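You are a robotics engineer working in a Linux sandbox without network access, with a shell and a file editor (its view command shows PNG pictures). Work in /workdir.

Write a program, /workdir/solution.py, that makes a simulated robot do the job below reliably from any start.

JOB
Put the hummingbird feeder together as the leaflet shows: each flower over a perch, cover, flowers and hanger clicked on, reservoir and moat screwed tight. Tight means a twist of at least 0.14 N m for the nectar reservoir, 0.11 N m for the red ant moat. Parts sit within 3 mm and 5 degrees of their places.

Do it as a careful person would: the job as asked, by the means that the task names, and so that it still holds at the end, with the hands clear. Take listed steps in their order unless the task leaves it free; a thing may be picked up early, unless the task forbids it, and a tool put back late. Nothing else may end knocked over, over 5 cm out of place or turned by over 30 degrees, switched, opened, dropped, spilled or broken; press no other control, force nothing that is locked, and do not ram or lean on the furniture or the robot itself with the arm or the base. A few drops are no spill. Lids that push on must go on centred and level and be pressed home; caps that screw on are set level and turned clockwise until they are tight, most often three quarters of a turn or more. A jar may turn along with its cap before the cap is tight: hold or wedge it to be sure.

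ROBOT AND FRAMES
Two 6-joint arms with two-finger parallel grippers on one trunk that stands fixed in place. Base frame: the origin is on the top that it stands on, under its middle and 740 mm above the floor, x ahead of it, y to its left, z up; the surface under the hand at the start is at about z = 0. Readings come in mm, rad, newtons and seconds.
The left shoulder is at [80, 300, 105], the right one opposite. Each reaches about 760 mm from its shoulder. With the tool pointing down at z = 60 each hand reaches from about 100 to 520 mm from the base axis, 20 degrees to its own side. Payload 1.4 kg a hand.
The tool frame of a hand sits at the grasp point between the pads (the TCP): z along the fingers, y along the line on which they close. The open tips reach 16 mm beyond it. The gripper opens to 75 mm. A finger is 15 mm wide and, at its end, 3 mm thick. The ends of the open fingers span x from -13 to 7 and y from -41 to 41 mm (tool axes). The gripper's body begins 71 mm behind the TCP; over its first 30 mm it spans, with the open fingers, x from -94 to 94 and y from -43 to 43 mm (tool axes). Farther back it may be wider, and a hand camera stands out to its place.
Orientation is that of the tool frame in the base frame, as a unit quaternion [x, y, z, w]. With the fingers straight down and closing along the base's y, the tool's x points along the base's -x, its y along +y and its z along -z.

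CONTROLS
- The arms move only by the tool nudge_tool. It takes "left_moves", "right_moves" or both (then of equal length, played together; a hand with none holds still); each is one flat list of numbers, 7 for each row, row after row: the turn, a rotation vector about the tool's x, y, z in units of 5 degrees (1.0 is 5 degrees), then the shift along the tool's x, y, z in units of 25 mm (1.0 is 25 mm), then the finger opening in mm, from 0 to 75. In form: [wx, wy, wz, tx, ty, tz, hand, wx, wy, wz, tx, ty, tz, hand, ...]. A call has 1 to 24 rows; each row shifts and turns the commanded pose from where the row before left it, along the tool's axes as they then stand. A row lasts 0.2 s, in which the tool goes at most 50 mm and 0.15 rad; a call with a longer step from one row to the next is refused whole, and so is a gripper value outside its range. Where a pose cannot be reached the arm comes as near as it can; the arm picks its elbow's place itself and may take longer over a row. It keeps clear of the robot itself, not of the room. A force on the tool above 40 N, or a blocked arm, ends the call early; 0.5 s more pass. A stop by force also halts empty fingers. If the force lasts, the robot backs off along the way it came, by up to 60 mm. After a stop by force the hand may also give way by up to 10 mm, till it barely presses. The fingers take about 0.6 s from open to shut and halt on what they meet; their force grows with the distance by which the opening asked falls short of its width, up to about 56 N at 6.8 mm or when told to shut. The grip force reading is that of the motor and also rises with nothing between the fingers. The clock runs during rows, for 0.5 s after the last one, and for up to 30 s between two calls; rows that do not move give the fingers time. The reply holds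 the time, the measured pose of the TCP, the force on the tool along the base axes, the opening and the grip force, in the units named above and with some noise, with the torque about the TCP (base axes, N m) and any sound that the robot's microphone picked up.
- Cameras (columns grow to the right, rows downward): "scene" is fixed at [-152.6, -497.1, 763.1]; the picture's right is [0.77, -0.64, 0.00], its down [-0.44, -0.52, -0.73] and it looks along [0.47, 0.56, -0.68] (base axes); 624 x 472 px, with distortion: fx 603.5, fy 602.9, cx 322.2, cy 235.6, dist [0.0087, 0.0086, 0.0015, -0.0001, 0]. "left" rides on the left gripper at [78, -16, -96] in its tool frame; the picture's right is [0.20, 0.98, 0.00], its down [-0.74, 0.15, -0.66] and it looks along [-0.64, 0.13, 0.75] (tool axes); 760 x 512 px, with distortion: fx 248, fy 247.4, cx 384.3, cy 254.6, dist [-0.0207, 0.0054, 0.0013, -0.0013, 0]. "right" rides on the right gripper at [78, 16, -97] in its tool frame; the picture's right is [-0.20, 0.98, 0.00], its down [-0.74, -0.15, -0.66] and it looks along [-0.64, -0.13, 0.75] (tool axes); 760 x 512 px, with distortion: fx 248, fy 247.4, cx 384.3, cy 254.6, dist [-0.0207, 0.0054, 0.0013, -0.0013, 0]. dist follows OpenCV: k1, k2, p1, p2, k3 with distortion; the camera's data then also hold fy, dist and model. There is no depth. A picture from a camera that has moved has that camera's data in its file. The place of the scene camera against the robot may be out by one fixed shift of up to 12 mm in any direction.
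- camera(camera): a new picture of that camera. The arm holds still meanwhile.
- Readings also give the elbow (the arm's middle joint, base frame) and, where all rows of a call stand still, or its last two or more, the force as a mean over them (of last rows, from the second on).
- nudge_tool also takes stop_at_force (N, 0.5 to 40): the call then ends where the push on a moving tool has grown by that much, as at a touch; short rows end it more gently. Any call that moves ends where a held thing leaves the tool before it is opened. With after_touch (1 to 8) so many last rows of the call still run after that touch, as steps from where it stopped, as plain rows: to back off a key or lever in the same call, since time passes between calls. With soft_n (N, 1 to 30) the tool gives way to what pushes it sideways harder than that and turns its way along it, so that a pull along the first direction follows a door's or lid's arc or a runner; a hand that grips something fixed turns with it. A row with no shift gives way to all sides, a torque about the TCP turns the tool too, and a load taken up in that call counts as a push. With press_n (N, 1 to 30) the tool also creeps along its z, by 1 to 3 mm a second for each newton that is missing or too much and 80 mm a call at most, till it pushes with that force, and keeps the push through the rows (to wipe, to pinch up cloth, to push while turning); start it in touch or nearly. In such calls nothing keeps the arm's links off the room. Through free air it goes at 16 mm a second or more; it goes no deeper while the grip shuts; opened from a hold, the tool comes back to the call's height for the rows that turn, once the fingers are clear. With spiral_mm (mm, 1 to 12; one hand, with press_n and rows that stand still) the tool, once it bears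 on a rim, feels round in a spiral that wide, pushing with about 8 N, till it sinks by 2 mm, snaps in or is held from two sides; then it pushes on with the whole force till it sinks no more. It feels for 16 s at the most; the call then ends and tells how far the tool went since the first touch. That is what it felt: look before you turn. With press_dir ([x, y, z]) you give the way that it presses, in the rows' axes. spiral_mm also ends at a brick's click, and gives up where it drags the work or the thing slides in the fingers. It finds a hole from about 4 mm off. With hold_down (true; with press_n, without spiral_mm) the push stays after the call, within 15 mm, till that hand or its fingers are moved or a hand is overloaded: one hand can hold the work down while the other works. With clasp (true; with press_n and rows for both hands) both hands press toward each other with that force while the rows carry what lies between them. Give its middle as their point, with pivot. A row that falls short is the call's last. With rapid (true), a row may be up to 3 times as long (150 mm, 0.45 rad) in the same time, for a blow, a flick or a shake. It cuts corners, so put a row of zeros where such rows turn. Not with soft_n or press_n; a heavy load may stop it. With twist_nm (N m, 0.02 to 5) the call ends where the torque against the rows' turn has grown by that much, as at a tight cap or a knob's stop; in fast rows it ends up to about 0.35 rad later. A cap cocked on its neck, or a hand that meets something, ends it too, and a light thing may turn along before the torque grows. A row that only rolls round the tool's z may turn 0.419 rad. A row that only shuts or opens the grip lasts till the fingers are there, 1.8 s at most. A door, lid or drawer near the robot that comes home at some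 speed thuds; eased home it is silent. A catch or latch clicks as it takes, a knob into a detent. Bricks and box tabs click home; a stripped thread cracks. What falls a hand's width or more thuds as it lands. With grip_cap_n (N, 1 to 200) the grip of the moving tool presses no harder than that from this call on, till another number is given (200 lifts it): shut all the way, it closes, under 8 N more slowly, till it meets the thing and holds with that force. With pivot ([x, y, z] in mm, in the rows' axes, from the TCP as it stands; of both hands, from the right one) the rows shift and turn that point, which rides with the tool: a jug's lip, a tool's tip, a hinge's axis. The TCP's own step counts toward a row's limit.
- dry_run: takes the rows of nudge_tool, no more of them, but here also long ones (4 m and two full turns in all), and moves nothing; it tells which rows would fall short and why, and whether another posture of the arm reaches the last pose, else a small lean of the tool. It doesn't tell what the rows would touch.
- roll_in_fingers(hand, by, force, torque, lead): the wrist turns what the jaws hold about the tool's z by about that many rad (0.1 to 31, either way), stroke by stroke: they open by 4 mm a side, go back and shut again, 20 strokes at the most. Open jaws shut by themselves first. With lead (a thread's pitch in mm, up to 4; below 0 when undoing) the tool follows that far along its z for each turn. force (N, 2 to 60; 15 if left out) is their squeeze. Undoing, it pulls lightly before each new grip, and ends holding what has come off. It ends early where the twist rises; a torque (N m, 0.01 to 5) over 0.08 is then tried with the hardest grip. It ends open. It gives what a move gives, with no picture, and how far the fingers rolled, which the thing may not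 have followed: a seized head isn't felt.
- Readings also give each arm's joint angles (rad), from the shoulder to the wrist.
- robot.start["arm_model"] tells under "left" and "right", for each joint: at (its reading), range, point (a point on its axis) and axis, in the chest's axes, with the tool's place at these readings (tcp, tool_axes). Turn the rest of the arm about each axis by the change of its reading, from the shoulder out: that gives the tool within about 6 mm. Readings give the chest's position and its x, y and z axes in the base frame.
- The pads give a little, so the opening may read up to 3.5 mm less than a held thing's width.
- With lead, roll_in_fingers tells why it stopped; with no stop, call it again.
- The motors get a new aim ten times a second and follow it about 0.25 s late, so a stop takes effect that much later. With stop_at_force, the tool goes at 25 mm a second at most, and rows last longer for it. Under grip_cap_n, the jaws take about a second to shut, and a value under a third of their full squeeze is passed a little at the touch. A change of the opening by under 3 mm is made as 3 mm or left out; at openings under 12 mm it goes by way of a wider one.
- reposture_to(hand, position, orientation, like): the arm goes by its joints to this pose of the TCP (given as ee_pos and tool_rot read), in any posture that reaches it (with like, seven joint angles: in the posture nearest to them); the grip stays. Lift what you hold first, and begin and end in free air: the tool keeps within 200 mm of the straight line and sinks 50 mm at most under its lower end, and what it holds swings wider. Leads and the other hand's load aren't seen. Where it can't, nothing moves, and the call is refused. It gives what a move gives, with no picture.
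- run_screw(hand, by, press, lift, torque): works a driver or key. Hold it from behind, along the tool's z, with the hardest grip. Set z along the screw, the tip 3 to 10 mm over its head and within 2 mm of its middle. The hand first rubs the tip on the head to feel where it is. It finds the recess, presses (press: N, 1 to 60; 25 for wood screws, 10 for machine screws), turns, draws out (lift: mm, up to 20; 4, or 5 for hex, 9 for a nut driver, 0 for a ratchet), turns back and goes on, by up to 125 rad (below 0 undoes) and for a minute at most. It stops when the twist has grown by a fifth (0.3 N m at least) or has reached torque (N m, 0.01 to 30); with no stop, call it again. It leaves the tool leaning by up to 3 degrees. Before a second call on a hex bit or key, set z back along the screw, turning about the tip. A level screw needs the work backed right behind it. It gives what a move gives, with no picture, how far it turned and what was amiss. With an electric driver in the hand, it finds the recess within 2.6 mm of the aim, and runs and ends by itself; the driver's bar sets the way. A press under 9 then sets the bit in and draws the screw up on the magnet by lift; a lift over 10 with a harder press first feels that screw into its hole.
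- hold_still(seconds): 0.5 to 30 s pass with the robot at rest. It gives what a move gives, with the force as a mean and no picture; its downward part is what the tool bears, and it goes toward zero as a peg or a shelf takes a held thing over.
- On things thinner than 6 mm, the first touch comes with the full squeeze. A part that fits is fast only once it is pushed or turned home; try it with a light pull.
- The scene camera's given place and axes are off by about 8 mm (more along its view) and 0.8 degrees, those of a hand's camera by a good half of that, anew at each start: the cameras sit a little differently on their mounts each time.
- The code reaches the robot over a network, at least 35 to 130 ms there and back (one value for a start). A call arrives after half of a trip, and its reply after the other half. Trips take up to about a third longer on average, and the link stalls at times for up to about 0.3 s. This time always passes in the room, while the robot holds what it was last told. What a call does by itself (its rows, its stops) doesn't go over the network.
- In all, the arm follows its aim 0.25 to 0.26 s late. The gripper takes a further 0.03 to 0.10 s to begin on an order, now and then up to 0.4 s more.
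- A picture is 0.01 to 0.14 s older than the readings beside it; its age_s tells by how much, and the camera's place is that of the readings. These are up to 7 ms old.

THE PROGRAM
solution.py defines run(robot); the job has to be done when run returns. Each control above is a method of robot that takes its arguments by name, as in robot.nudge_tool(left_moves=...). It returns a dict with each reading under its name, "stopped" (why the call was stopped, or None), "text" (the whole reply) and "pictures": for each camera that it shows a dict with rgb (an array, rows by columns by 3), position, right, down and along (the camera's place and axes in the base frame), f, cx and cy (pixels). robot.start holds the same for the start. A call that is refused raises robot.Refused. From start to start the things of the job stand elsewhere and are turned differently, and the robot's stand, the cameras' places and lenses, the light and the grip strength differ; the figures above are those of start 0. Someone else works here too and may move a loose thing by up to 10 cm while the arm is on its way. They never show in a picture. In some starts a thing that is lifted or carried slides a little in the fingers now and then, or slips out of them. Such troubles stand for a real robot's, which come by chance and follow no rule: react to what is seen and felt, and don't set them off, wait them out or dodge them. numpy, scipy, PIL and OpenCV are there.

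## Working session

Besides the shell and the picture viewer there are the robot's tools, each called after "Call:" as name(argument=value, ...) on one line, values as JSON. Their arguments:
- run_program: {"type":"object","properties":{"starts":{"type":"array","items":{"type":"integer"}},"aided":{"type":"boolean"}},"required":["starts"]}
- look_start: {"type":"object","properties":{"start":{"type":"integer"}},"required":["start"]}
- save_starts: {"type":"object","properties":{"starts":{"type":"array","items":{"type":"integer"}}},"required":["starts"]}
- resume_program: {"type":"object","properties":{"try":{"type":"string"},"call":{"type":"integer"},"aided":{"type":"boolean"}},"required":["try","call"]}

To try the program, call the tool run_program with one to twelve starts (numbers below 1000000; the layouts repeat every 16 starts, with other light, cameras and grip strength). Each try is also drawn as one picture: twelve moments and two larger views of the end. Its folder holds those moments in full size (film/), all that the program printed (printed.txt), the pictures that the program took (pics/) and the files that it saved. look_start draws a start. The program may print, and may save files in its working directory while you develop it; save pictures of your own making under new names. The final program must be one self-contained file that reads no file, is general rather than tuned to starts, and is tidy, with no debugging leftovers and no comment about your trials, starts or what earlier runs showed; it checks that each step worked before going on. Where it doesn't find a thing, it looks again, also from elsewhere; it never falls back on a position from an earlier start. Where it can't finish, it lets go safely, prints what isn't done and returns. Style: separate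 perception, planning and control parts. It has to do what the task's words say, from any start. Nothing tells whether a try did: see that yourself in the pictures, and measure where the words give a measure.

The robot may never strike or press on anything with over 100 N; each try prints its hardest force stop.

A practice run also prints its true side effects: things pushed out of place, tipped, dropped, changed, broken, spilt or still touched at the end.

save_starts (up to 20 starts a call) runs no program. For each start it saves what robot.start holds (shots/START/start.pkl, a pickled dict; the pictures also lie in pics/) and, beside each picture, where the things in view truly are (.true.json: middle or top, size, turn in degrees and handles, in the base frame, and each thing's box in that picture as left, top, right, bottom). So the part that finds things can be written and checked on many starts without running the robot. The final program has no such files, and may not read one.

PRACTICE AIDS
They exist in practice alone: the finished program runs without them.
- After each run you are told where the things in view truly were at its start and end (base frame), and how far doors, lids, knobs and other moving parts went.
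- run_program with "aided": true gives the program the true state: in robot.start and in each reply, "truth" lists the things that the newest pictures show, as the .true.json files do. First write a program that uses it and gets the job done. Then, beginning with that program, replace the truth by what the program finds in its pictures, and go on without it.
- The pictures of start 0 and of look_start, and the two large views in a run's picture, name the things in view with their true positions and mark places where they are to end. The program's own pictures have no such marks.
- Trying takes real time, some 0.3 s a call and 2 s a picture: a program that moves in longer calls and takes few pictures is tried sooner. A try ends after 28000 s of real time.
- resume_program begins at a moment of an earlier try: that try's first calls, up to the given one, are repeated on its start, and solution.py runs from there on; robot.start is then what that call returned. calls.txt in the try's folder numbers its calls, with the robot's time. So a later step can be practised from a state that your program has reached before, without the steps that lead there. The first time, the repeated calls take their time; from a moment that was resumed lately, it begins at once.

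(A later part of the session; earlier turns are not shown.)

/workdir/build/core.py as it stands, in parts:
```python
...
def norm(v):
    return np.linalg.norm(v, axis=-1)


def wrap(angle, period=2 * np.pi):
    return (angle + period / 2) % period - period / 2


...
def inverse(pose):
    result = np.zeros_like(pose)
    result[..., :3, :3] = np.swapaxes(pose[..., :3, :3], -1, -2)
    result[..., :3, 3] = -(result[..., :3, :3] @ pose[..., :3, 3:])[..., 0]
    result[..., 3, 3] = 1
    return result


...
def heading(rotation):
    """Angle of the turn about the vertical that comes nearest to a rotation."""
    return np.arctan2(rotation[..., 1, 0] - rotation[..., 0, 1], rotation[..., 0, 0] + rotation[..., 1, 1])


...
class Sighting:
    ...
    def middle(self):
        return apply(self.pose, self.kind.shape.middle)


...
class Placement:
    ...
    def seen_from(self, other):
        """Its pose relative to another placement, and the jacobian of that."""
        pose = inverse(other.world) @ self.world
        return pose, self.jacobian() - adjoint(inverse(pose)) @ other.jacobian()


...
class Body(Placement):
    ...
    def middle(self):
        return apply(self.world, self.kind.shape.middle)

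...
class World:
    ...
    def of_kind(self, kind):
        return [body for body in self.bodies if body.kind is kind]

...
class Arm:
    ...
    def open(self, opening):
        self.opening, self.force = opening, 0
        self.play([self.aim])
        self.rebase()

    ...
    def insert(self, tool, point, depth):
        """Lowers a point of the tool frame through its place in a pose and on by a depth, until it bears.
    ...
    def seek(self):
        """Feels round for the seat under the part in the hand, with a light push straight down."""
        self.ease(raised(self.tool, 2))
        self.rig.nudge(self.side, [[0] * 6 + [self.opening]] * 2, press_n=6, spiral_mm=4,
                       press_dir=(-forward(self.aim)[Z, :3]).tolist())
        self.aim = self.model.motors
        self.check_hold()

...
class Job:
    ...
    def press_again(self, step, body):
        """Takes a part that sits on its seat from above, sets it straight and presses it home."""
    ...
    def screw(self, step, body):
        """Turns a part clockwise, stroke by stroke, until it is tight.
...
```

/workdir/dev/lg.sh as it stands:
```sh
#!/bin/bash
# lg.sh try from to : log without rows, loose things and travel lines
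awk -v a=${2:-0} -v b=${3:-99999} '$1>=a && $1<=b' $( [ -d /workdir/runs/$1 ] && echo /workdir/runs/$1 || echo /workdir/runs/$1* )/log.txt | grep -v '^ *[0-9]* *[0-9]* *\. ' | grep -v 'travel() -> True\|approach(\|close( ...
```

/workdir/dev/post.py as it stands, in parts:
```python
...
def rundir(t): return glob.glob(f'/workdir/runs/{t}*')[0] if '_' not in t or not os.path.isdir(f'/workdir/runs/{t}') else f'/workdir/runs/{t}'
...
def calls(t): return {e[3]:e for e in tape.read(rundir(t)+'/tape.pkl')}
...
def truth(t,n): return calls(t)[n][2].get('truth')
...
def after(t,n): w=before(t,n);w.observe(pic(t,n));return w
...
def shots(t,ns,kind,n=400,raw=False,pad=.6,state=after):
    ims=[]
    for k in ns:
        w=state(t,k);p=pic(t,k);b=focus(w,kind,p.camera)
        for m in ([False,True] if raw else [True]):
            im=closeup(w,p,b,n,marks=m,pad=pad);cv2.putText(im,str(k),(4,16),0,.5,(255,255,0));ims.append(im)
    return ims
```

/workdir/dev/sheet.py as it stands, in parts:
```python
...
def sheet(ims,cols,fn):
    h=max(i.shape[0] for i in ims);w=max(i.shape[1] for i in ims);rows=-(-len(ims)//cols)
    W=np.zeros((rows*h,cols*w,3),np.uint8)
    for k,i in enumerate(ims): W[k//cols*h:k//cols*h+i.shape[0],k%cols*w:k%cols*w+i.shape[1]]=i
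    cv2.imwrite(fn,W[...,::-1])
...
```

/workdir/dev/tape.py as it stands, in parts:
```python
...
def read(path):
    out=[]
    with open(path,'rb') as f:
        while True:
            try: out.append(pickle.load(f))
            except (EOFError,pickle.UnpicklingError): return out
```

```bash
cd /workdir; dev/pp <<'E'
ims=[]
for t,n in (('052_start18',746),('052_start20',682),('052_start21',659),('052_start23',677)):
    c=calls(t);cams=[k for k in sorted(c) if c[k][0]=='camera']
    a=max(k for k in cams if k<n);b=min(k for k in cams if k>n)
    ims+=shots(t,[a,b],HANGER,300,pad=1.1)
    print(t,a,b,[[(x['centre'],x['tilt'],x['yaw']) for x in truth(t,k) or [] if x['name']=='hanger'] for k in (a,n,b)])
sheet(ims,4,'/tmp/s.png')
E
```

```text
052_start18 741 749 [[([316.0, 69.0, 230.0], 0, 96.0)], [([315.0, 68.0, 231.0], 1, 80.0)], [([315.0, 68.0, 230.0], 0, 80.0)]]
052_start20 679 685 [[([253.0, 8.0, 230.0], 0, -11.0)], [([253.0, 8.0, 231.0], 0, 5.0)], [([253.0, 8.0, 230.0], 0, 5.0)]]
052_start21 655 662 [[([316.0, 2.0, 230.0], 0, -3.0)], [([316.0, 1.0, 233.0], 1, 9.0)], [([316.0, 1.0, 230.0], 0, 9.0)]]
052_start23 672 680 [[([296.0, 36.0, 230.0], 0, -18.0)], [([296.0, 36.0, 230.0], 0, -19.0)], [([296.0, 36.0, 230.0], 0, -17.0)]]
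```

View /tmp/s.png

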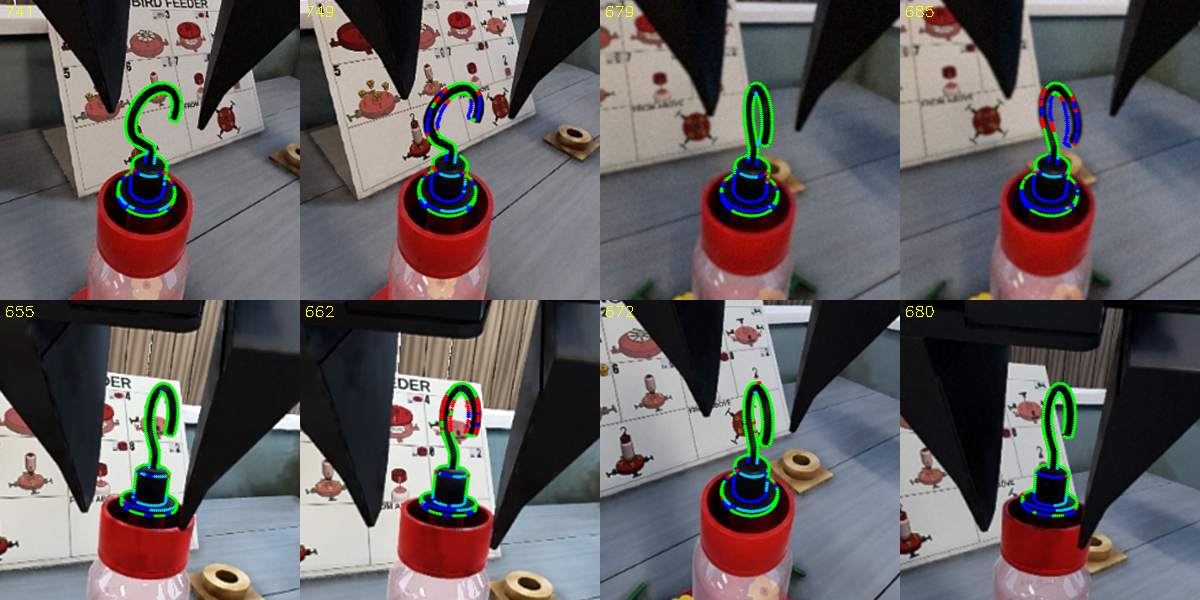

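```bash
cd /workdir; awk '$1>=738 && $1<=777' runs/052_start30/log.txt | sed -E 's/ (lea|dry|flo|per|res|moa|cov|baf|bas)[0-9F!]*( |$)/ /g; s/ (lea|dry|flo|per|res|moa|cov|baf|bas)[0-9F!]*( |$)/ /g;s/ +/ /g' | cut -c1-130; dev/pp <<'E'
t='052_start30';c=calls(t);last={}
for n in sorted(c):
    if n<690: continue
    s={x['name'].split()[-1]:(x['centre'],x['tilt'],x['foot_top_z']) for x in c[n][2].get('truth') or [] if x['name'] in('feeder basin','feeder cover','nectar reservoir','red ant moat')}
    d={k:v for k,v in s.items() if last.get(k,(0,0,0))[1:]!=v[1:] };last.update(s)
    if d: print(n,d)
print(c[748][2]['text'][-420:])
E
```

```text
 738 1455 . l 20r F[-1.4 1.6 -1.8] Tz0.01 w74.9 z328.9
 738 1455 travel() -> True 0.9s
 739 1455 LOOK left 0.3s hanH[-1. 1.2 -0.2] 
 740 1457 . r 5r F[3.1 1. 1.5] Tz-0.05 w16.9 z231.7
 741 1457 LOOK right 0.2s hanH[ 0.4 0.1 -0.8] 
 742 1457 LOOK left 0.2s hanH[-0.7 0.2 -0.9] 
 743 1458 . r 3r F[-2.3 0.1 -1.9] Tz-0.01 w16.9 z229.9
 744 1460 . r 3r F[-2.7 -0.6 -0.8] Tz0.01 w16.9 z226.4
 745 1461 . r 3r F[ 3.2 -0.3 1. ] Tz0.02 w16.9 z226.9
 746 1462 . r 4r F[-2.1 0.2 0.6] Tz0.01 w16.9 z223.7
 746 1462 insert(10.00) -> 9.22 0.0s
 747 1463 . r 4r F[0. 0.3 0. ] Tz0.00 w16.9 z226.2
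 748 1482 . r 2r F[-2.7 1.5 4.4] Tz-0.01 w16.9 z212.7 HEARD pop
 748 1482 seek() -> 0.0s
 749 1483 . r 4r F[ 0.8 -0.9 6.3] Tz0.00 w16.9 z212.7
 749 1483 let_go(34)
 750 1484 . r 3r F[-2.9 0.1 0.4] Tz0.01 w33.8 z204.4
 751 1486 . r 8r F[-0.3 -0.6 -0.1] Tz0.02 w33.8 z230.3
 752 1486 LOOK right 0.2s hanF~[ 1.1 -1.1 -2.3] 
 752 1486 == CK a hanger
 752 1486 examine(hanger hanger@[306. 17. 229.]) -> True 0.0s
 752 1486 press_again(hanger hanger@[306. 17. 229.])
 752 1486 approach(hanger@[306. 17. 229.] [right tilt32 at[303. 13. 219.] c0.0 b[] gNone])
 753 1491 . l 16r F[ 0.4 0.3 -0.9] Tz-0.01 w74.9 z133.1
 754 1494 . l 13r F[-0.3 -0.5 -0.4] Tz0.02 w74.9 z185.5
 754 1494 travel() -> True 0.9s
 755 1498 . r 16r F[-1.2 -2.2 -1.3] Tz-0.01 w37.8 z213.4
 755 1498 travel() -> True 0.1s
 756 1498 LOOK right 0.6s dry6 hanF perF 
 757 1501 . r 10r F[-1. -3.3 -3.1] Tz0.09 w37.8 z217.2
 758 1503 . r 7r F[-2.2 -2. -3. ] Tz-0.06 w37.8 z216.3
 759 1505 . r 3r F[0.7 0.5 1. ] Tz0.00 w16.9 z216.5
 759 1505 close() -> True 0.0s
 760 1507 . r 4r F[1.5 1.7 2.7] Tz-0.08 w16.9 z216.5
 760 1507 press(hanger hanger@[305. 18. 230.])
 761 1509 . r 7r F[-0.7 -1. 2.4] Tz-0.06 w16.9 z215.2
 762 1511 . r 7r F[-2. -1.1 7.8] Tz0.02 w16.9 z214.2
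 763 1513 . r 7r F[-0.9 -0.8 12. ] Tz-0.03 w16.9 z213.4
 764 1514 . r 7r F[ 0.6 0.3 15.2] Tz-0.01 w16.9 z211.8 HEARD snap
 765 1516 . r 4r F[-2.4 -2.1 0.4] Tz-0.04 w16.9 z214.9
 765 1516 let_go(38)
 766 1517 . r 3r F[0.9 1.3 1.4] Tz0.01 w37.8 z214.7
 767 1519 . r 8r F[2.2 1.6 1.8] Tz0.06 w37.8 z213.3
 768 1519 LOOK right 0.6s dry6 hanF~[-5.3 -4.5 -1.3] perF 
 768 1519 == CK a hanger
 768 1519 examine(hanger hanger@[304. 18. 228.]) -> True 0.0s
 768 1519 == CK a hanger
 768 1519 == CK review 
 768 1519 make_out(perch@[219. -32. 15.])
 768 1519 look_at_part(perch@[219. -32. 15.])
 769 1523 . r 12r F[ 0.4 -0.3 1.4] Tz-0.01 w37.8 z85.0
 769 1523 travel() -> True 0.1s
 770 1523 LOOK right 0.6s perF~[-0.3 0.2 -0.3] perF-~[-0.5 -0.3 -0.3] basF[ 5.6 -0.3 -0. ] perF~[-0.3 0.7 -0.6] perF~[ 0.2 0.3 -1.
 770 1523 examine(perch perch@[219. -32. 14.]) -> True 1.0s
 770 1523 == CK review 
 770 1523 make_out(perch@[388. 65. 14.])
 770 1523 look_at_part(perch@[388. 65. 14.])
 770 1523 travel() -> False 1.5s
 770 1523 travel() -> False 1.5s
 770 1523 travel() -> False 1.3s
 771 1533 . l 16r F[-2.3 0.9 -1.2] Tz0.03 w74.9 z149.0
 772 1536 . l 13r F[-1.3 -0.6 -1.1] Tz0.00 w74.9 z157.8
 772 1536 travel() -> True 0.9s
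 773 1536 LOOK left 1.3s dry6 hanF perF~[-0.5 -0.3 -1.2] basF[ 5.8 -0.4 0. ] perF~[ 1.1 1. -1. ] perF~[ 0.2 0.4 -1.2]
 773 1536 examine(perch perch@[388. 65. 14.]) -> True 6.9s
 773 1536 == CK review 
 773 1536 examine(perch perch@[351. -68. 14.]) -> True 0.0s
 773 1536 press_again(perch perch@[351. -68. 14.])
 773 1536 approach(perch@[351. -68. 14.] [right tilt30 at[348. -60. 25.] c0.0 b[] gNone])
 774 1544 . l 21r F[ 0.8 -0.7 0.8] Tz-0.01 w74.9 z185.9
 774 1544 travel() -> True 1.0s
 774 1544 travel() -> False 1.5s
 774 1544 SETBACK the right arm has no clear path
 774 1544 PRINT Trying again: the right arm has no clear path.
 774 1544 == CK review 
 774 1544 press_again(perch perch@[351. -68. 14.])
 774 1544 approach(perch@[351. -68. 14.] [right tilt30 at[348. -60. 25.] c0.0 b[] gNone])
 775 1552 . r 23r F[-1.6 -1.4 -1.5] Tz0.03 w32.0 z140.3
 776 1557 . r 22r F[-3.2 0.5 0.6] Tz0.05 w32.0 z66.8
 776 1557 travel() -> True 1.5s
 777 1557 LOOK right 0.6s perF perF perF-~[ 0.2 0.3 -1.1]
690 {'basin': ([289.0, 6.0, 13.0], 0, [0.0, 26.0]), 'cover': ([289.0, 6.0, 34.0], 0, [19.0, 48.0]), 'reservoir': ([289.0, 6.0, 107.0], 0, [32.0, 181.0]), 'moat': ([289.0, 6.0, 190.0], 0, [170.0, 210.0])}
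707 {'moat': ([290.0, 7.0, 190.0], 0, [169.0, 210.0])}
709 {'moat': ([291.0, 8.0, 189.0], 0, [169.0, 209.0])}
748 {'cover': ([298.0, 16.0, 35.0], 1, [19.0, 51.0]), 'reservoir': ([298.0, 15.0, 108.0], 1, [33.0, 183.0]), 'moat': ([298.0, 14.0, 191.0], 1, [170.0, 211.0])}
749 {'cover': ([298.0, 16.0, 35.0], 0, [20.0, 49.0]), 'reservoir': ([298.0, 16.0, 108.0], 0, [33.0, 182.0]), 'moat': ([298.0, 17.0, 190.0], 0, [170.0, 210.0])}
750 {'moat': ([299.0, 16.0, 190.0], 0, [170.0, 211.0])}
751 {'moat': ([298.0, 17.0, 191.0], 0, [171.0, 211.0])}
759 {'cover': ([298.0, 17.0, 35.0], 0, [20.0, 50.0]), 'reservoir': ([298.0, 17.0, 108.0], 0, [33.0, 183.0]), 'moat': ([298.0, 18.0, 191.0], 0, [170.0, 211.0])}
760 {'cover': ([298.0, 17.0, 35.0], 0, [20.0, 49.0]), 'reservoir': ([298.0, 17.0, 108.0], 0, [33.0, 182.0])}
761 {'moat': ([298.0, 17.0, 190.0], 0, [170.0, 210.0])}
765 {'cover': ([298.0, 17.0, 35.0], 0, [20.0, 50.0]), 'reservoir': ([298.0, 17.0, 108.0], 0, [33.0, 183.0]), 'moat': ([298.0, 17.0, 191.0], 0, [170.0, 211.0])}
766 {'cover': ([298.0, 17.0, 35.0], 0, [20.0, 49.0]), 'reservoir': ([298.0, 17.0, 108.0], 0, [33.0, 182.0]), 'moat': ([298.0, 17.0, 191.0], 0, [171.0, 211.0])}
que: [0.08, -0.02, -0.01]
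right_grip_width: 16.9
right_grasp_force: 25.1
right_joint angles: [0.501, 0.136, 0.0, 1.651, 0.906, 0.347, -1.056]
right_elbow: [108.9, -273.0, 367.1]
right joints allow a turn about the tool's z of: [3.316, -0.873]
the right tool went since the first touch: [1.6, -4.4, 0.4]
chest position: [-0.0, -0.1, 104.9]
chest axes: [[1.0, 0.0, 0.0001], [0.0, 1.0, 0.0], [-0.0001, 0.0, 1.0]]
heard: pop
```

```bash
cd /workdir; dev/pp <<'E'
for t in ['052_start%d'%k for k in (18,20,21,23,26,30)]+['050_start9']:
    c=calls(t);out=[];last=None
    for n in sorted(c):
        T={x['name']:x for x in c[n][2].get('truth') or []}
        if 'feeder basin' in T and 'feeder cover' in T and norm(np.subtract(T['feeder basin']['centre'],T['feeder cover']['centre']))<23.5:
            d=round(wrap(T['feeder cover']['yaw']-T['feeder basin']['yaw'],90))
            if last is None or abs(d-last)>1: out.append((n,d));last=d
    L=open(rundir(t)+'/log.txt').read().split('\n')
    print(t,out,d,'snap',[l.split()[0] for l in L if 'snap' in l][0],'screw',[l.split()[0] for l in L if 'screw(' in l])
    print('   ins',' '.join(l.split()[0]+':'+l.split()[4] if 'insert(' in l else 'SEEK' for l in L if 'insert(' in l or 'seek(' in l))
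    print('   Tz',' '.join(l.split()[0]+':'+l.split('Tz')[1][:4] for l in L if ' Tz' in l and abs(float(l.split('Tz')[1].split()[0]))>.17),'| again',[(l.split()[0],l.split('(')[1].split()[0]) for l in L if 'press_again(' in l])
E
```

```text
052_start18 [(126, 0)] 0 snap 133 screw ['466', '592']
   ins 100:-0.11 127:-0.97 155:13.46 SEEK 213:0.24 236:14.44 SEEK 265:13.88 SEEK 323:-0.93 350:0.15 379:-0.08 404:0.19 430:0.45 462:0.35 588:-1.06 731:7.69 SEEK
   Tz 550:0.19 551:0.38 552:0.44 700:0.33 701:0.43 | again [('165', 'perch'), ('181', 'perch'), ('737', 'hanger'), ('749', 'hanger')]
052_start20 [(109, -2)] -3 snap 116 screw ['410', '534']
   ins 81:-0.06 110:-1.18 142:-0.16 173:-1.15 217:-0.63 265:0.78 290:0.80 315:0.29 343:0.26 374:0.72 406:0.76 530:-0.76 671:-0.87
   Tz 501:0.21 502:0.40 503:0.36 632:0.22 640:0.32 641:0.41 | again [('675', 'hanger'), ('685', 'hanger')]
052_start21 [(92, 0)] 0 snap 97 screw ['393', '499']
   ins 65:-0.87 92:-0.34 122:-0.62 152:-1.00 182:-0.31 234:-1.29 264:-0.30 292:-0.10 318:-0.21 343:-0.13 389:1.04 495:-1.74 645:-1.46
   Tz 460:0.41 461:0.45 613:0.20 614:0.34 615:0.41 | again [('649', 'hanger'), ('662', 'hanger')]
052_start23 [(94, 0)] 0 snap 101 screw ['407', '510']
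   ins 65:-0.42 95:-1.51 129:-0.40 161:14.27 SEEK 214:-1.45 271:-1.44 297:1.62 324:-0.06 347:3.74 374:0.24 403:1.34 506:-1.36 664:-1.18
   Tz 477:0.26 478:0.43 614:0.20 622:0.41 623:0.49 | again [('668', 'hanger'), ('680', 'hanger')]
052_start26 [(86, -1)] -1 snap 94 screw ['400', '500']
   ins 62:-0.80 87:-1.72 122:-0.56 152:13.60 SEEK 202:-0.87 253:-1.45 278:-0.19 304:-0.98 336:2.99 365:1.39 396:1.06 496:-0.66 641:4.10
   Tz 158:-0.2 464:0.19 465:0.33 466:0.41 611:0.28 612:0.41 | again [('645', 'hanger')]
052_start30 [(91, 0)] -1 snap 98 screw ['487', '608']
   ins 65:-0.79 92:-1.26 145:-0.38 190:-1.36 234:-1.02 301:-1.00 327:0.72 367:0.24 412:-0.41 454:-0.00 483:1.16 604:-1.00 746:9.22 SEEK
   Tz 99:-0.1 551:0.21 552:0.42 553:0.43 709:0.18 717:0.28 718:0.52 | again [('752', 'hanger'), ('773', 'perch'), ('774', 'perch')]
050_start9 [(100, 0)] 0 snap 107 screw ['412', '514']
   ins 
   Tz 477:0.18 478:0.32 479:0.43 614:0.20 622:0.39 623:0.52 | again [('698', 'hanger')]
```

```bash
cd /workdir; bash dev/lg.sh 052_start18 148 196 | grep -v "== CK\|pick()" | sed 's/ bafF!//' | cut -c1-100; awk '$1>=155 && $1<=163' runs/052_start18/log.txt | grep "\. r\|\. l" | sed -E 's/ +/ /g' | cut -c1-70; dev/pp <<'E'
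def rel(t,n,kind,name):
    w=after(t,n);T=truth(t,n);B=[x for x in T if x['name']=='feeder basin']
    for b in w.of_kind(kind):
        if b.parent:
            x=min([x for x in T if x['name']==name],key=lambda x:norm(np.array(x['centre'])-b.middle))
            print(t,n,kind.name,b.seen,'z %.1f'%(b.middle[2]),x['centre'][2],'turn est %.1f'%(wrap(heading(inverse(w.feeder.world)@b.world),QUARTER)/DEG),'true',[wrap(x['yaw']-y['yaw']+45*(kind is PERCH),90) for y in B],'sd %.1f'%(np.sqrt((lambda J:(J@w.belief.cov@J.T)[2,2])(b.seen_from(w.feeder)[1]))/DEG),'abs err %.1f'%wrap(heading(b.world)/DEG-x['yaw'],90), 'basin %s'%[round(wrap(heading(w.feeder.world)/DEG-y['yaw']-45,90),1) for y in B],w.feeder.seen)
t='052_start20'
for n in [k for k in range(94,125) if calls(t)[k][0]=='camera']: rel(t,n,COVER,'feeder cover')
for n in (770,773): rel('052_start30',n,PERCH,'green perch')
E
```

```text
148 LOOK left perH[0.7 -0.2 -0.1]
150 LOOK left perH[1.1 -0.1 -0.8]
155 insert(16.50) -> 13.46 
157 seek() -> 
157 press(perch perch@[360 132 13])
165 LOOK left perF~[-0.1 -0.1 -3.1]
165 examine(perch perch@[363 130 18]) -> True 
165 press_again(perch perch@[363 130 18])
167 LOOK left 
173 press(perch perch@[364 130 18])
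181 LOOK left perF~[-0.4 -1.3 2.7]
181 examine(perch perch@[364 130 17]) -> True 
181 press_again(perch perch@[364 130 17])
183 LOOK left 
187 press(perch perch@[364 129 16])
195 LOOK left perF~[-0.1 -1.2 1.8]
195 examine(perch perch@[364 130 16]) -> False 
 155 339 . l 4r F[3.2 1.7 9.1] Tz0.00 w14.5 z37.9
 156 341 . l 4r F[ 1.1 -0.1 -1. ] Tz-0.02 w14.5 z39.4
 157 360 . l 2r F[2.4 1.5 8.4] Tz-0.04 w14.5 z23.3
 158 362 . l 7r F[ 1.2 2.1 13.2] Tz-0.04 w14.5 z22.4
 159 364 . l 7r F[-2.1 3. 15.7] Tz-0.03 w14.5 z21.5
 160 366 . l 7r F[-2.1 4.2 20.5] Tz0.02 w14.5 z20.9
 161 368 . l 7r F[ 0.5 3. 24. ] Tz-0.04 w14.5 z20.6
 162 369 . l 4r F[-2. 2.9 7.6] Tz0.00 w14.9 z23.2
 163 370 . l 3r F[-0.5 0.6 8.7] Tz-0.04 w31.7 z23.2
052_start20 94 cover True z 42.2 42.0 turn est 18.1 true [19.0] sd 0.7 abs err 44.1 basin [np.float64(-0.1)] False
052_start20 96 cover True z 55.3 55.0 turn est -0.1 true [0.0] sd 0.5 abs err 44.9 basin [np.float64(-0.0)] True
052_start20 98 cover True z 54.9 55.0 turn est 7.0 true [0.0] sd 2.1 abs err -38.0 basin [np.float64(-0.0)] True
052_start20 100 cover True z 47.8 48.0 turn est -1.4 true [-6.0] sd 0.8 abs err -40.4 basin [np.float64(0.0)] True
052_start20 101 cover True z 47.9 48.0 turn est -3.0 true [-6.0] sd 0.6 abs err -41.9 basin [np.float64(0.0)] False
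052_start20 103 cover True z 49.0 50.0 turn est -1.0 true [-3.0] sd 0.5 abs err -42.9 basin [np.float64(0.1)] True
052_start20 104 cover True z 49.1 50.0 turn est -1.4 true [-3.0] sd 0.5 abs err -43.4 basin [np.float64(0.1)] False
052_start20 120 cover True z 33.2 34.0 turn est -2.1 true [-2.0] sd 0.7 abs err 44.8 basin [np.float64(-0.1)] True
052_start20 123 cover False z 33.5 34.0 turn est -2.1 true [-2.0] sd 1.1 abs err 44.8 basin [np.float64(-0.1)] False
052_start30 770 perch True z 13.7 14.0 turn est -0.0 true [0.0] sd 0.8 abs err 0.0 basin [np.float64(0.1)] True
052_start30 770 perch False z 13.7 14.0 turn est 0.1 true [0.0] sd 4.6 abs err 0.1 basin [np.float64(0.1)] True
052_start30 770 perch True z 13.4 14.0 turn est -0.3 true [0.0] sd 1.0 abs err -0.2 basin [np.float64(0.1)] True
052_start30 770 perch True z 12.7 14.0 turn est 0.4 true [0.0] sd 1.5 abs err 0.4 basin [np.float64(0.1)] True
052_start30 773 perch True z 14.3 14.0 turn est -0.2 true [0.0] sd 0.9 abs err -0.2 basin [np.float64(0.0)] True
052_start30 773 perch True z 12.8 14.0 turn est -0.6 true [0.0] sd 1.1 abs err -0.6 basin [np.float64(0.0)] True
052_start30 773 perch True z 13.0 14.0 turn est -5.2 true [0.0] sd 1.9 abs err -5.2 basin [np.float64(0.0)] True
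052_start30 773 perch True z 12.8 14.0 turn est -0.3 true [0.0] sd 0.8 abs err -0.3 basin [np.float64(0.0)] True
```

```bash
cd /workdir; ls; wc -l src/*; cat src/70_control.py
```

```text
build
dev
lay.py
map.py
pics
runs
shots
solution.py
src
start0
    20 src/00_head.py
   205 src/10_geometry.py
   106 src/20_shapes.py
   142 src/30_kinematics.py
   157 src/40_edges.py
   255 src/45_search.py
   224 src/50_filter.py
   438 src/55_world.py
   199 src/60_room.py
   407 src/65_grasps.py
   282 src/70_control.py
   518 src/80_task.py
  2953 total
# ======================================================================================
# Control
# ======================================================================================

ROW_TIME, MOST_ROWS = 0.2, 24
ROW_UNITS = np.array([5 * DEG] * 3 + [25] * 3)
FRICTION = np.array([0.07, 0.14, 0.16, 0.37, 0.38, 0.35]) * DEG   # how far each joint stops short of its aim
DEADBAND = np.array([0.015, 0.015, 0.02, 0.08, 0.08, 0.08]) * DEG
STIFFNESS = np.array([350, 350, 350, 11, 11, 11])                # of the motors, in N m a radian
TOUCH = 5                                                        # an upward push beyond what friction feigns, in N
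YIELDING = {"soft_n": 30}                                        # such moves also end nearer to their aims


class Setback(Exception):
    """Something didn't go as planned. The job goes on from what the cameras then show."""


def timed(path, speeds):
    """Runs of joint angles, one for each row of a call, that go along a path no faster than the speeds."""
    tools = forward(path)
    shifts, turns = np.diff(tools[:, :3, 3], axis=0), np.diff(tools[:, :3, :3], axis=0).reshape(-1, 9)
    lengths = np.maximum(norm(shifts), 265 * norm(turns)) + 1e-6
    stations, legs = np.r_[0, np.cumsum(lengths)], np.diff(path, axis=0) * JOINT_REACH + 1e-9
    limits = np.r_[15, speeds[1:-1] * np.cos(angle_between(legs[:-1], legs[1:])).clip(0.3), 15]
    speeds = np.sqrt(limits ** 2 + 2 * 300 * abs(stations[:, None] - stations)).min(1)
    times = np.r_[0, np.cumsum(2 * lengths / (speeds[:-1] + speeds[1:]))]
    count = int(times[-1] / ROW_TIME) + 1
    if count > MOST_ROWS - 3:
        half = np.clip(np.searchsorted(times, times[-1] / 2), 1, len(path) - 2)
        return timed(path[:half + 1], limits[:half + 1]) + timed(path[half:], limits[half:])
    rows = np.array([np.interp(np.linspace(0, times[-1], count + 1), times, angles) for angles in path.T]).T
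    rows[1:-1, 3:] += 0.75 * np.gradient(rows, axis=0)[1:-1, 3:]  # the wrist lags behind the other joints
    return [rows[1:]]


class Rig:
    """The robot, with the world's models kept in step with its replies."""

    def __init__(self, robot):
        self.robot, self.world, self.reply, self.heard = robot, World(robot.start), robot.start, ""
        self.arms = {side: Arm(self, side) for side in SIDES}

    def nudge(self, side, rows, **options):
        try:
            self.reply = self.robot.nudge_tool(**{side + "_moves": np.ravel(rows).tolist()}, **options)
        except self.robot.Refused as reason:
            raise Setback(f"a move was refused: {reason}") from None
        self.heard += self.reply.get("heard") or ""
        for name, model in self.world.arms.items():
            model.move_to(read_joints(name, self.reply))
            model.width = self.reply[name + "_grip_width"]
        return self.reply["stopped"]

    @property
    def snapped(self):
        return "snap" in self.heard

    def look(self, camera):
        self.world.observe(Picture(camera, self.robot.camera(camera=camera)["pictures"][camera]))


class Arm:
    """Drives one arm. Its poses and joint angles are true ones; the arm's model turns them into motor angles."""

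    def __init__(self, rig, side):
        self.rig, self.world, self.side, self.model = rig, rig.world, side, rig.world.arms[side]
        self.aim = self.model.motors  # the motor angles that it was last told
        self.opening = 75
        self.force = 0                # with which it bears down

    @property
    def tool(self):
        return self.model.world

    @property
    def held(self):
        return next((body for body in self.world.bodies if body.parent is self.model), None)

    @property
    def load(self):
        """The upward push on the tool."""
        return self.rig.reply.get(self.side + "_mean force", self.rig.reply[self.side + "_wrist_force"])[Z]

    def solve(self, tools):
        q = backward(inverse(self.model.base.world) @ tools)
        if not ((q > JOINT_LOW - 4 * DEG) & (q < JOINT_HIGH + 4 * DEG)).all():
            raise Setback(f"the {self.side} arm can't reach that far")
        return q

    # Rows

    def play(self, aims, **options):
        """Leads the commanded pose through these motor angles, and lets the arm come to rest."""
        aims = np.clip(aims, JOINT_LOW + 0.002, JOINT_HIGH - 0.002)
        tools, twists = forward(np.r_[[self.aim], aims]), []
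        for start, end in zip(tools, tools[1:]):
            twist = to_twist(inverse(start) @ end)
            count = int(max(norm(twist[:3]) / 0.147, norm(twist[3:]) / 48)) + 1
            poses = [between(start, end, share) for share in np.linspace(0, 1, count + 1)]
            twists += [to_twist(inverse(a) @ b) for a, b in zip(poses, poses[1:])]
        rows = np.c_[np.r_[twists, np.zeros((2, 6))] / ROW_UNITS, np.full(len(twists) + 2, self.opening)]
        for first in range(0, len(rows), MOST_ROWS):
            stopped = self.rig.nudge(self.side, rows[first:first + MOST_ROWS], **options)
            if stopped:
                self.aim, self.force = self.model.motors, 0
                self.check_hold()
                raise Setback(stopped)
        self.aim = aims[-1]
        self.check_hold()

    def check_hold(self):
        body = self.held
        if body and self.model.width < body.grip.width - 6:
            self.world.forget(body)
            raise Setback(f"the {body.kind.name} slipped out of the fingers")

    def despite_friction(self, path):
        """The aims that bring the joints through these angles."""
        aims, aim, reached = [], self.aim, self.model.motors
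        for angles in path:
            motors = self.model.motors_for(angles)
            moving = abs(motors - reached) > DEADBAND
            aim = np.where(moving, motors + FRICTION * np.sign(motors - reached), aim)
            reached = np.where(moving, motors, reached)
            aims.append(aim)
        return np.array(aims)

    def rebase(self):
        """In free air, the aim can only be as far from the readings as friction lets it be."""
        self.aim = self.model.motors + np.clip(self.aim - self.model.motors, -FRICTION, FRICTION)

    # Moves in free air

    def steer(self, path, **options):
        """Goes through these joint angles. A joint that has moved then trails its aim by all its friction."""
        before, aims = self.model.motors, self.despite_friction(path)
        lag = FRICTION * np.sign(aims[-1] - self.model.motors_for(path[-1]))
        self.play(aims, **options)
        if self.load < TOUCH:
            self.rebase()
            self.aim = np.where(abs(self.model.motors - before) > 3 * DEADBAND, self.model.motors + lag, self.aim)
        if not alike(self.tool, self.model.base.world @ forward(path[-1]), 18, 8 * DEG):
            raise Setback(f"the {self.side} arm fell short")

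    def follow(self, path, speeds, **options):
        for run in timed(path, np.broadcast_to(speeds, len(path))):
            self.steer(run, **options)

    def travel(self, goal):
        """Goes to joint angles by a path that keeps clear of everything. Tells whether there is one."""
        opening = self.model.width if self.held else self.opening
        found = find_path(Room(self.world, self.side), goal, opening, self.world.random)
        if found:
            self.follow(found[0], np.clip(6 * found[1], 25, 220))
        return bool(found)

    def travel_to(self, tool):
        if not self.travel(self.solve(tool)):
            raise Setback(f"the {self.side} arm has no clear path")

    def glide(self, tool, speed=45):
        """Goes to a pose in a straight line."""
        start = self.tool
        twist = to_twist(inverse(start) @ tool)
        shares = np.linspace(0, 1, int(max(100 * norm(twist[:3]), norm(twist[3:])) / 3) + 3)
        self.follow(self.solve(np.array([between(start, tool, share) for share in shares])), speed, **YIELDING)

    def swing(self, tool, angle, centre):
        """Comes to a pose through an angle round the vertical through a point."""
        self.follow(self.solve(turned(tool, np.linspace(-angle, 0, int(abs(angle) / (3 * DEG)) + 3), centre)), 200)

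    def pinpoint(self, tool, point, height=0):
        """Joint angles that bring a point of the tool frame to a height over its place in a pose.

        Wrist joints stick, so those that are about right stay as they are, and the stiff joints make up for it.
        """
        q, angles = self.solve(tool), self.model.angles
        q[3:] = np.where(abs(q - angles)[3:] < 0.45 * DEG, angles[3:], q[3:])
        for _ in range(3):
            frames = self.model.base.world @ link_frames(q)
            reached, twists = apply(frames[6], point), joint_twists(frames)[:, :3]
            lever = twists[3:] + np.cross(twists[:3].T, reached).T
            miss = apply(tool, point) + height * UP - reached
            q[:3] += lever.T @ np.linalg.solve(lever @ lever.T + 100 * np.eye(3), miss)
        return q

    def hover(self, tool, point, height=0):
        """Brings a point of the tool frame to a height over its place in a near pose."""
        start, goal = self.model.angles, self.pinpoint(tool, point, height)
        self.steer(np.linspace(start, goal, int(norm(forward(goal)[:3, 3] - forward(start)[:3, 3]) / 5) + 2)[1:],
                   **YIELDING)

    def settle(self, tool, point, tolerance):
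        for _ in range(2):
            if norm(apply(tool, point) - apply(self.tool, point)) > tolerance:
                self.hover(tool, point)

    def withdraw(self, distance=45):
        self.glide(way_out(Room(self.world, self.side), self.tool, self.opening, distance))

    # The fingers

    def close(self, grip):
        """Shuts the fingers. Tells whether they have the part between them."""
        self.opening = 0
        self.play([self.aim], grip_cap_n=grip.force)
        return -5 < self.model.width - grip.width < 4

    def open(self, opening):
        self.opening, self.force = opening, 0
        self.play([self.aim])
        self.rebase()

    # Moves in touch

    def lean(self, q):
        """Lets the arm come to near joint angles, or as near as what it touches allows."""
        goal, self.force = self.despite_friction([q])[0], 0
        self.play(np.linspace(self.aim, goal, 3)[1:], **YIELDING)

    def ease(self, tool):
        self.lean(self.solve(tool))

    def lower(self, tool):
        """Goes down to a pose and a little beyond, until it bears. Returns how high above the pose that is."""
        height = self.tool[Z, 3] - tool[Z, 3]
        for asked in np.linspace(height, -2.5, max(int((height + 2.5) / 4.5), 0) + 2)[1:]:
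            self.ease(raised(tool, asked))
            height = self.tool[Z, 3] - tool[Z, 3]
            if height > asked + 2.2:
                break
        return height

    def insert(self, tool, point, depth):
        """Lowers a point of the tool frame through its place in a pose and on by a depth, until it bears.

        Returns how much of the depth is left.
        """
        idle = max(self.load, 0)
        for height in (5, 3, 1.5):
            self.hover(tool, point, height)
            if self.load > idle + TOUCH:
                return depth + height
        self.lean(self.pinpoint(tool, point, -3))
        sunk = (apply(tool, point) - apply(self.tool, point))[Z]
        return depth - sunk if sunk < 0.8 else self.lower(raised(tool, -depth))

    def seek(self):
        """Feels round for the seat under the part in the hand, with a light push straight down."""
        self.ease(raised(self.tool, 2))
        self.rig.nudge(self.side, [[0] * 6 + [self.opening]] * 2, press_n=6, spiral_mm=4,
                       press_dir=(-forward(self.aim)[Z, :3]).tolist())
        self.aim = self.model.motors
        self.check_hold()

    def torques(self, angles, point):
        """The joint torques for each newton with which a point of the tool frame is pushed down."""
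        frames = self.model.base.world @ link_frames(angles)
        return joint_torques(frames, apply(frames[6], point), -UP)

    def loaded_tool(self, point):
        """Where the tool is, given that the joints bend under the push."""
        angles = self.model.angles
        return self.model.base.world @ forward(angles - self.model.compliance * self.torques(angles, point) * self.force)

    def bear(self, force, attitude, point, turn=0.0, lead=0.0):
        """Pushes straight down at a point of the tool frame, with the tool turned like a given pose.

        With a turn, the tool also goes round the vertical through the point and follows a thread down.
        """
        contact = apply(self.loaded_tool(point), point)
        start = shift(contact - apply(attitude, point)) @ attitude
        angles = np.linspace(0, turn, int(abs(turn) / (4.5 * DEG)) + 2)[1:]
        aims = [self.model.motors_for(q) + (self.model.compliance + 1 / STIFFNESS) * self.torques(q, point) * force
                for q in self.solve(raised(turned(start, angles, contact), angles * lead / (2 * np.pi)))]
        self.play(aims if turn else np.linspace(self.aim, aims[0], 5)[[1, 2, 3, 4, 4]])
        self.force = force

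    @property
    def twist(self):
        """The torque about the vertical on the tool."""
        return abs(self.rig.reply[self.side + "_wrist_torque"][Z])
```

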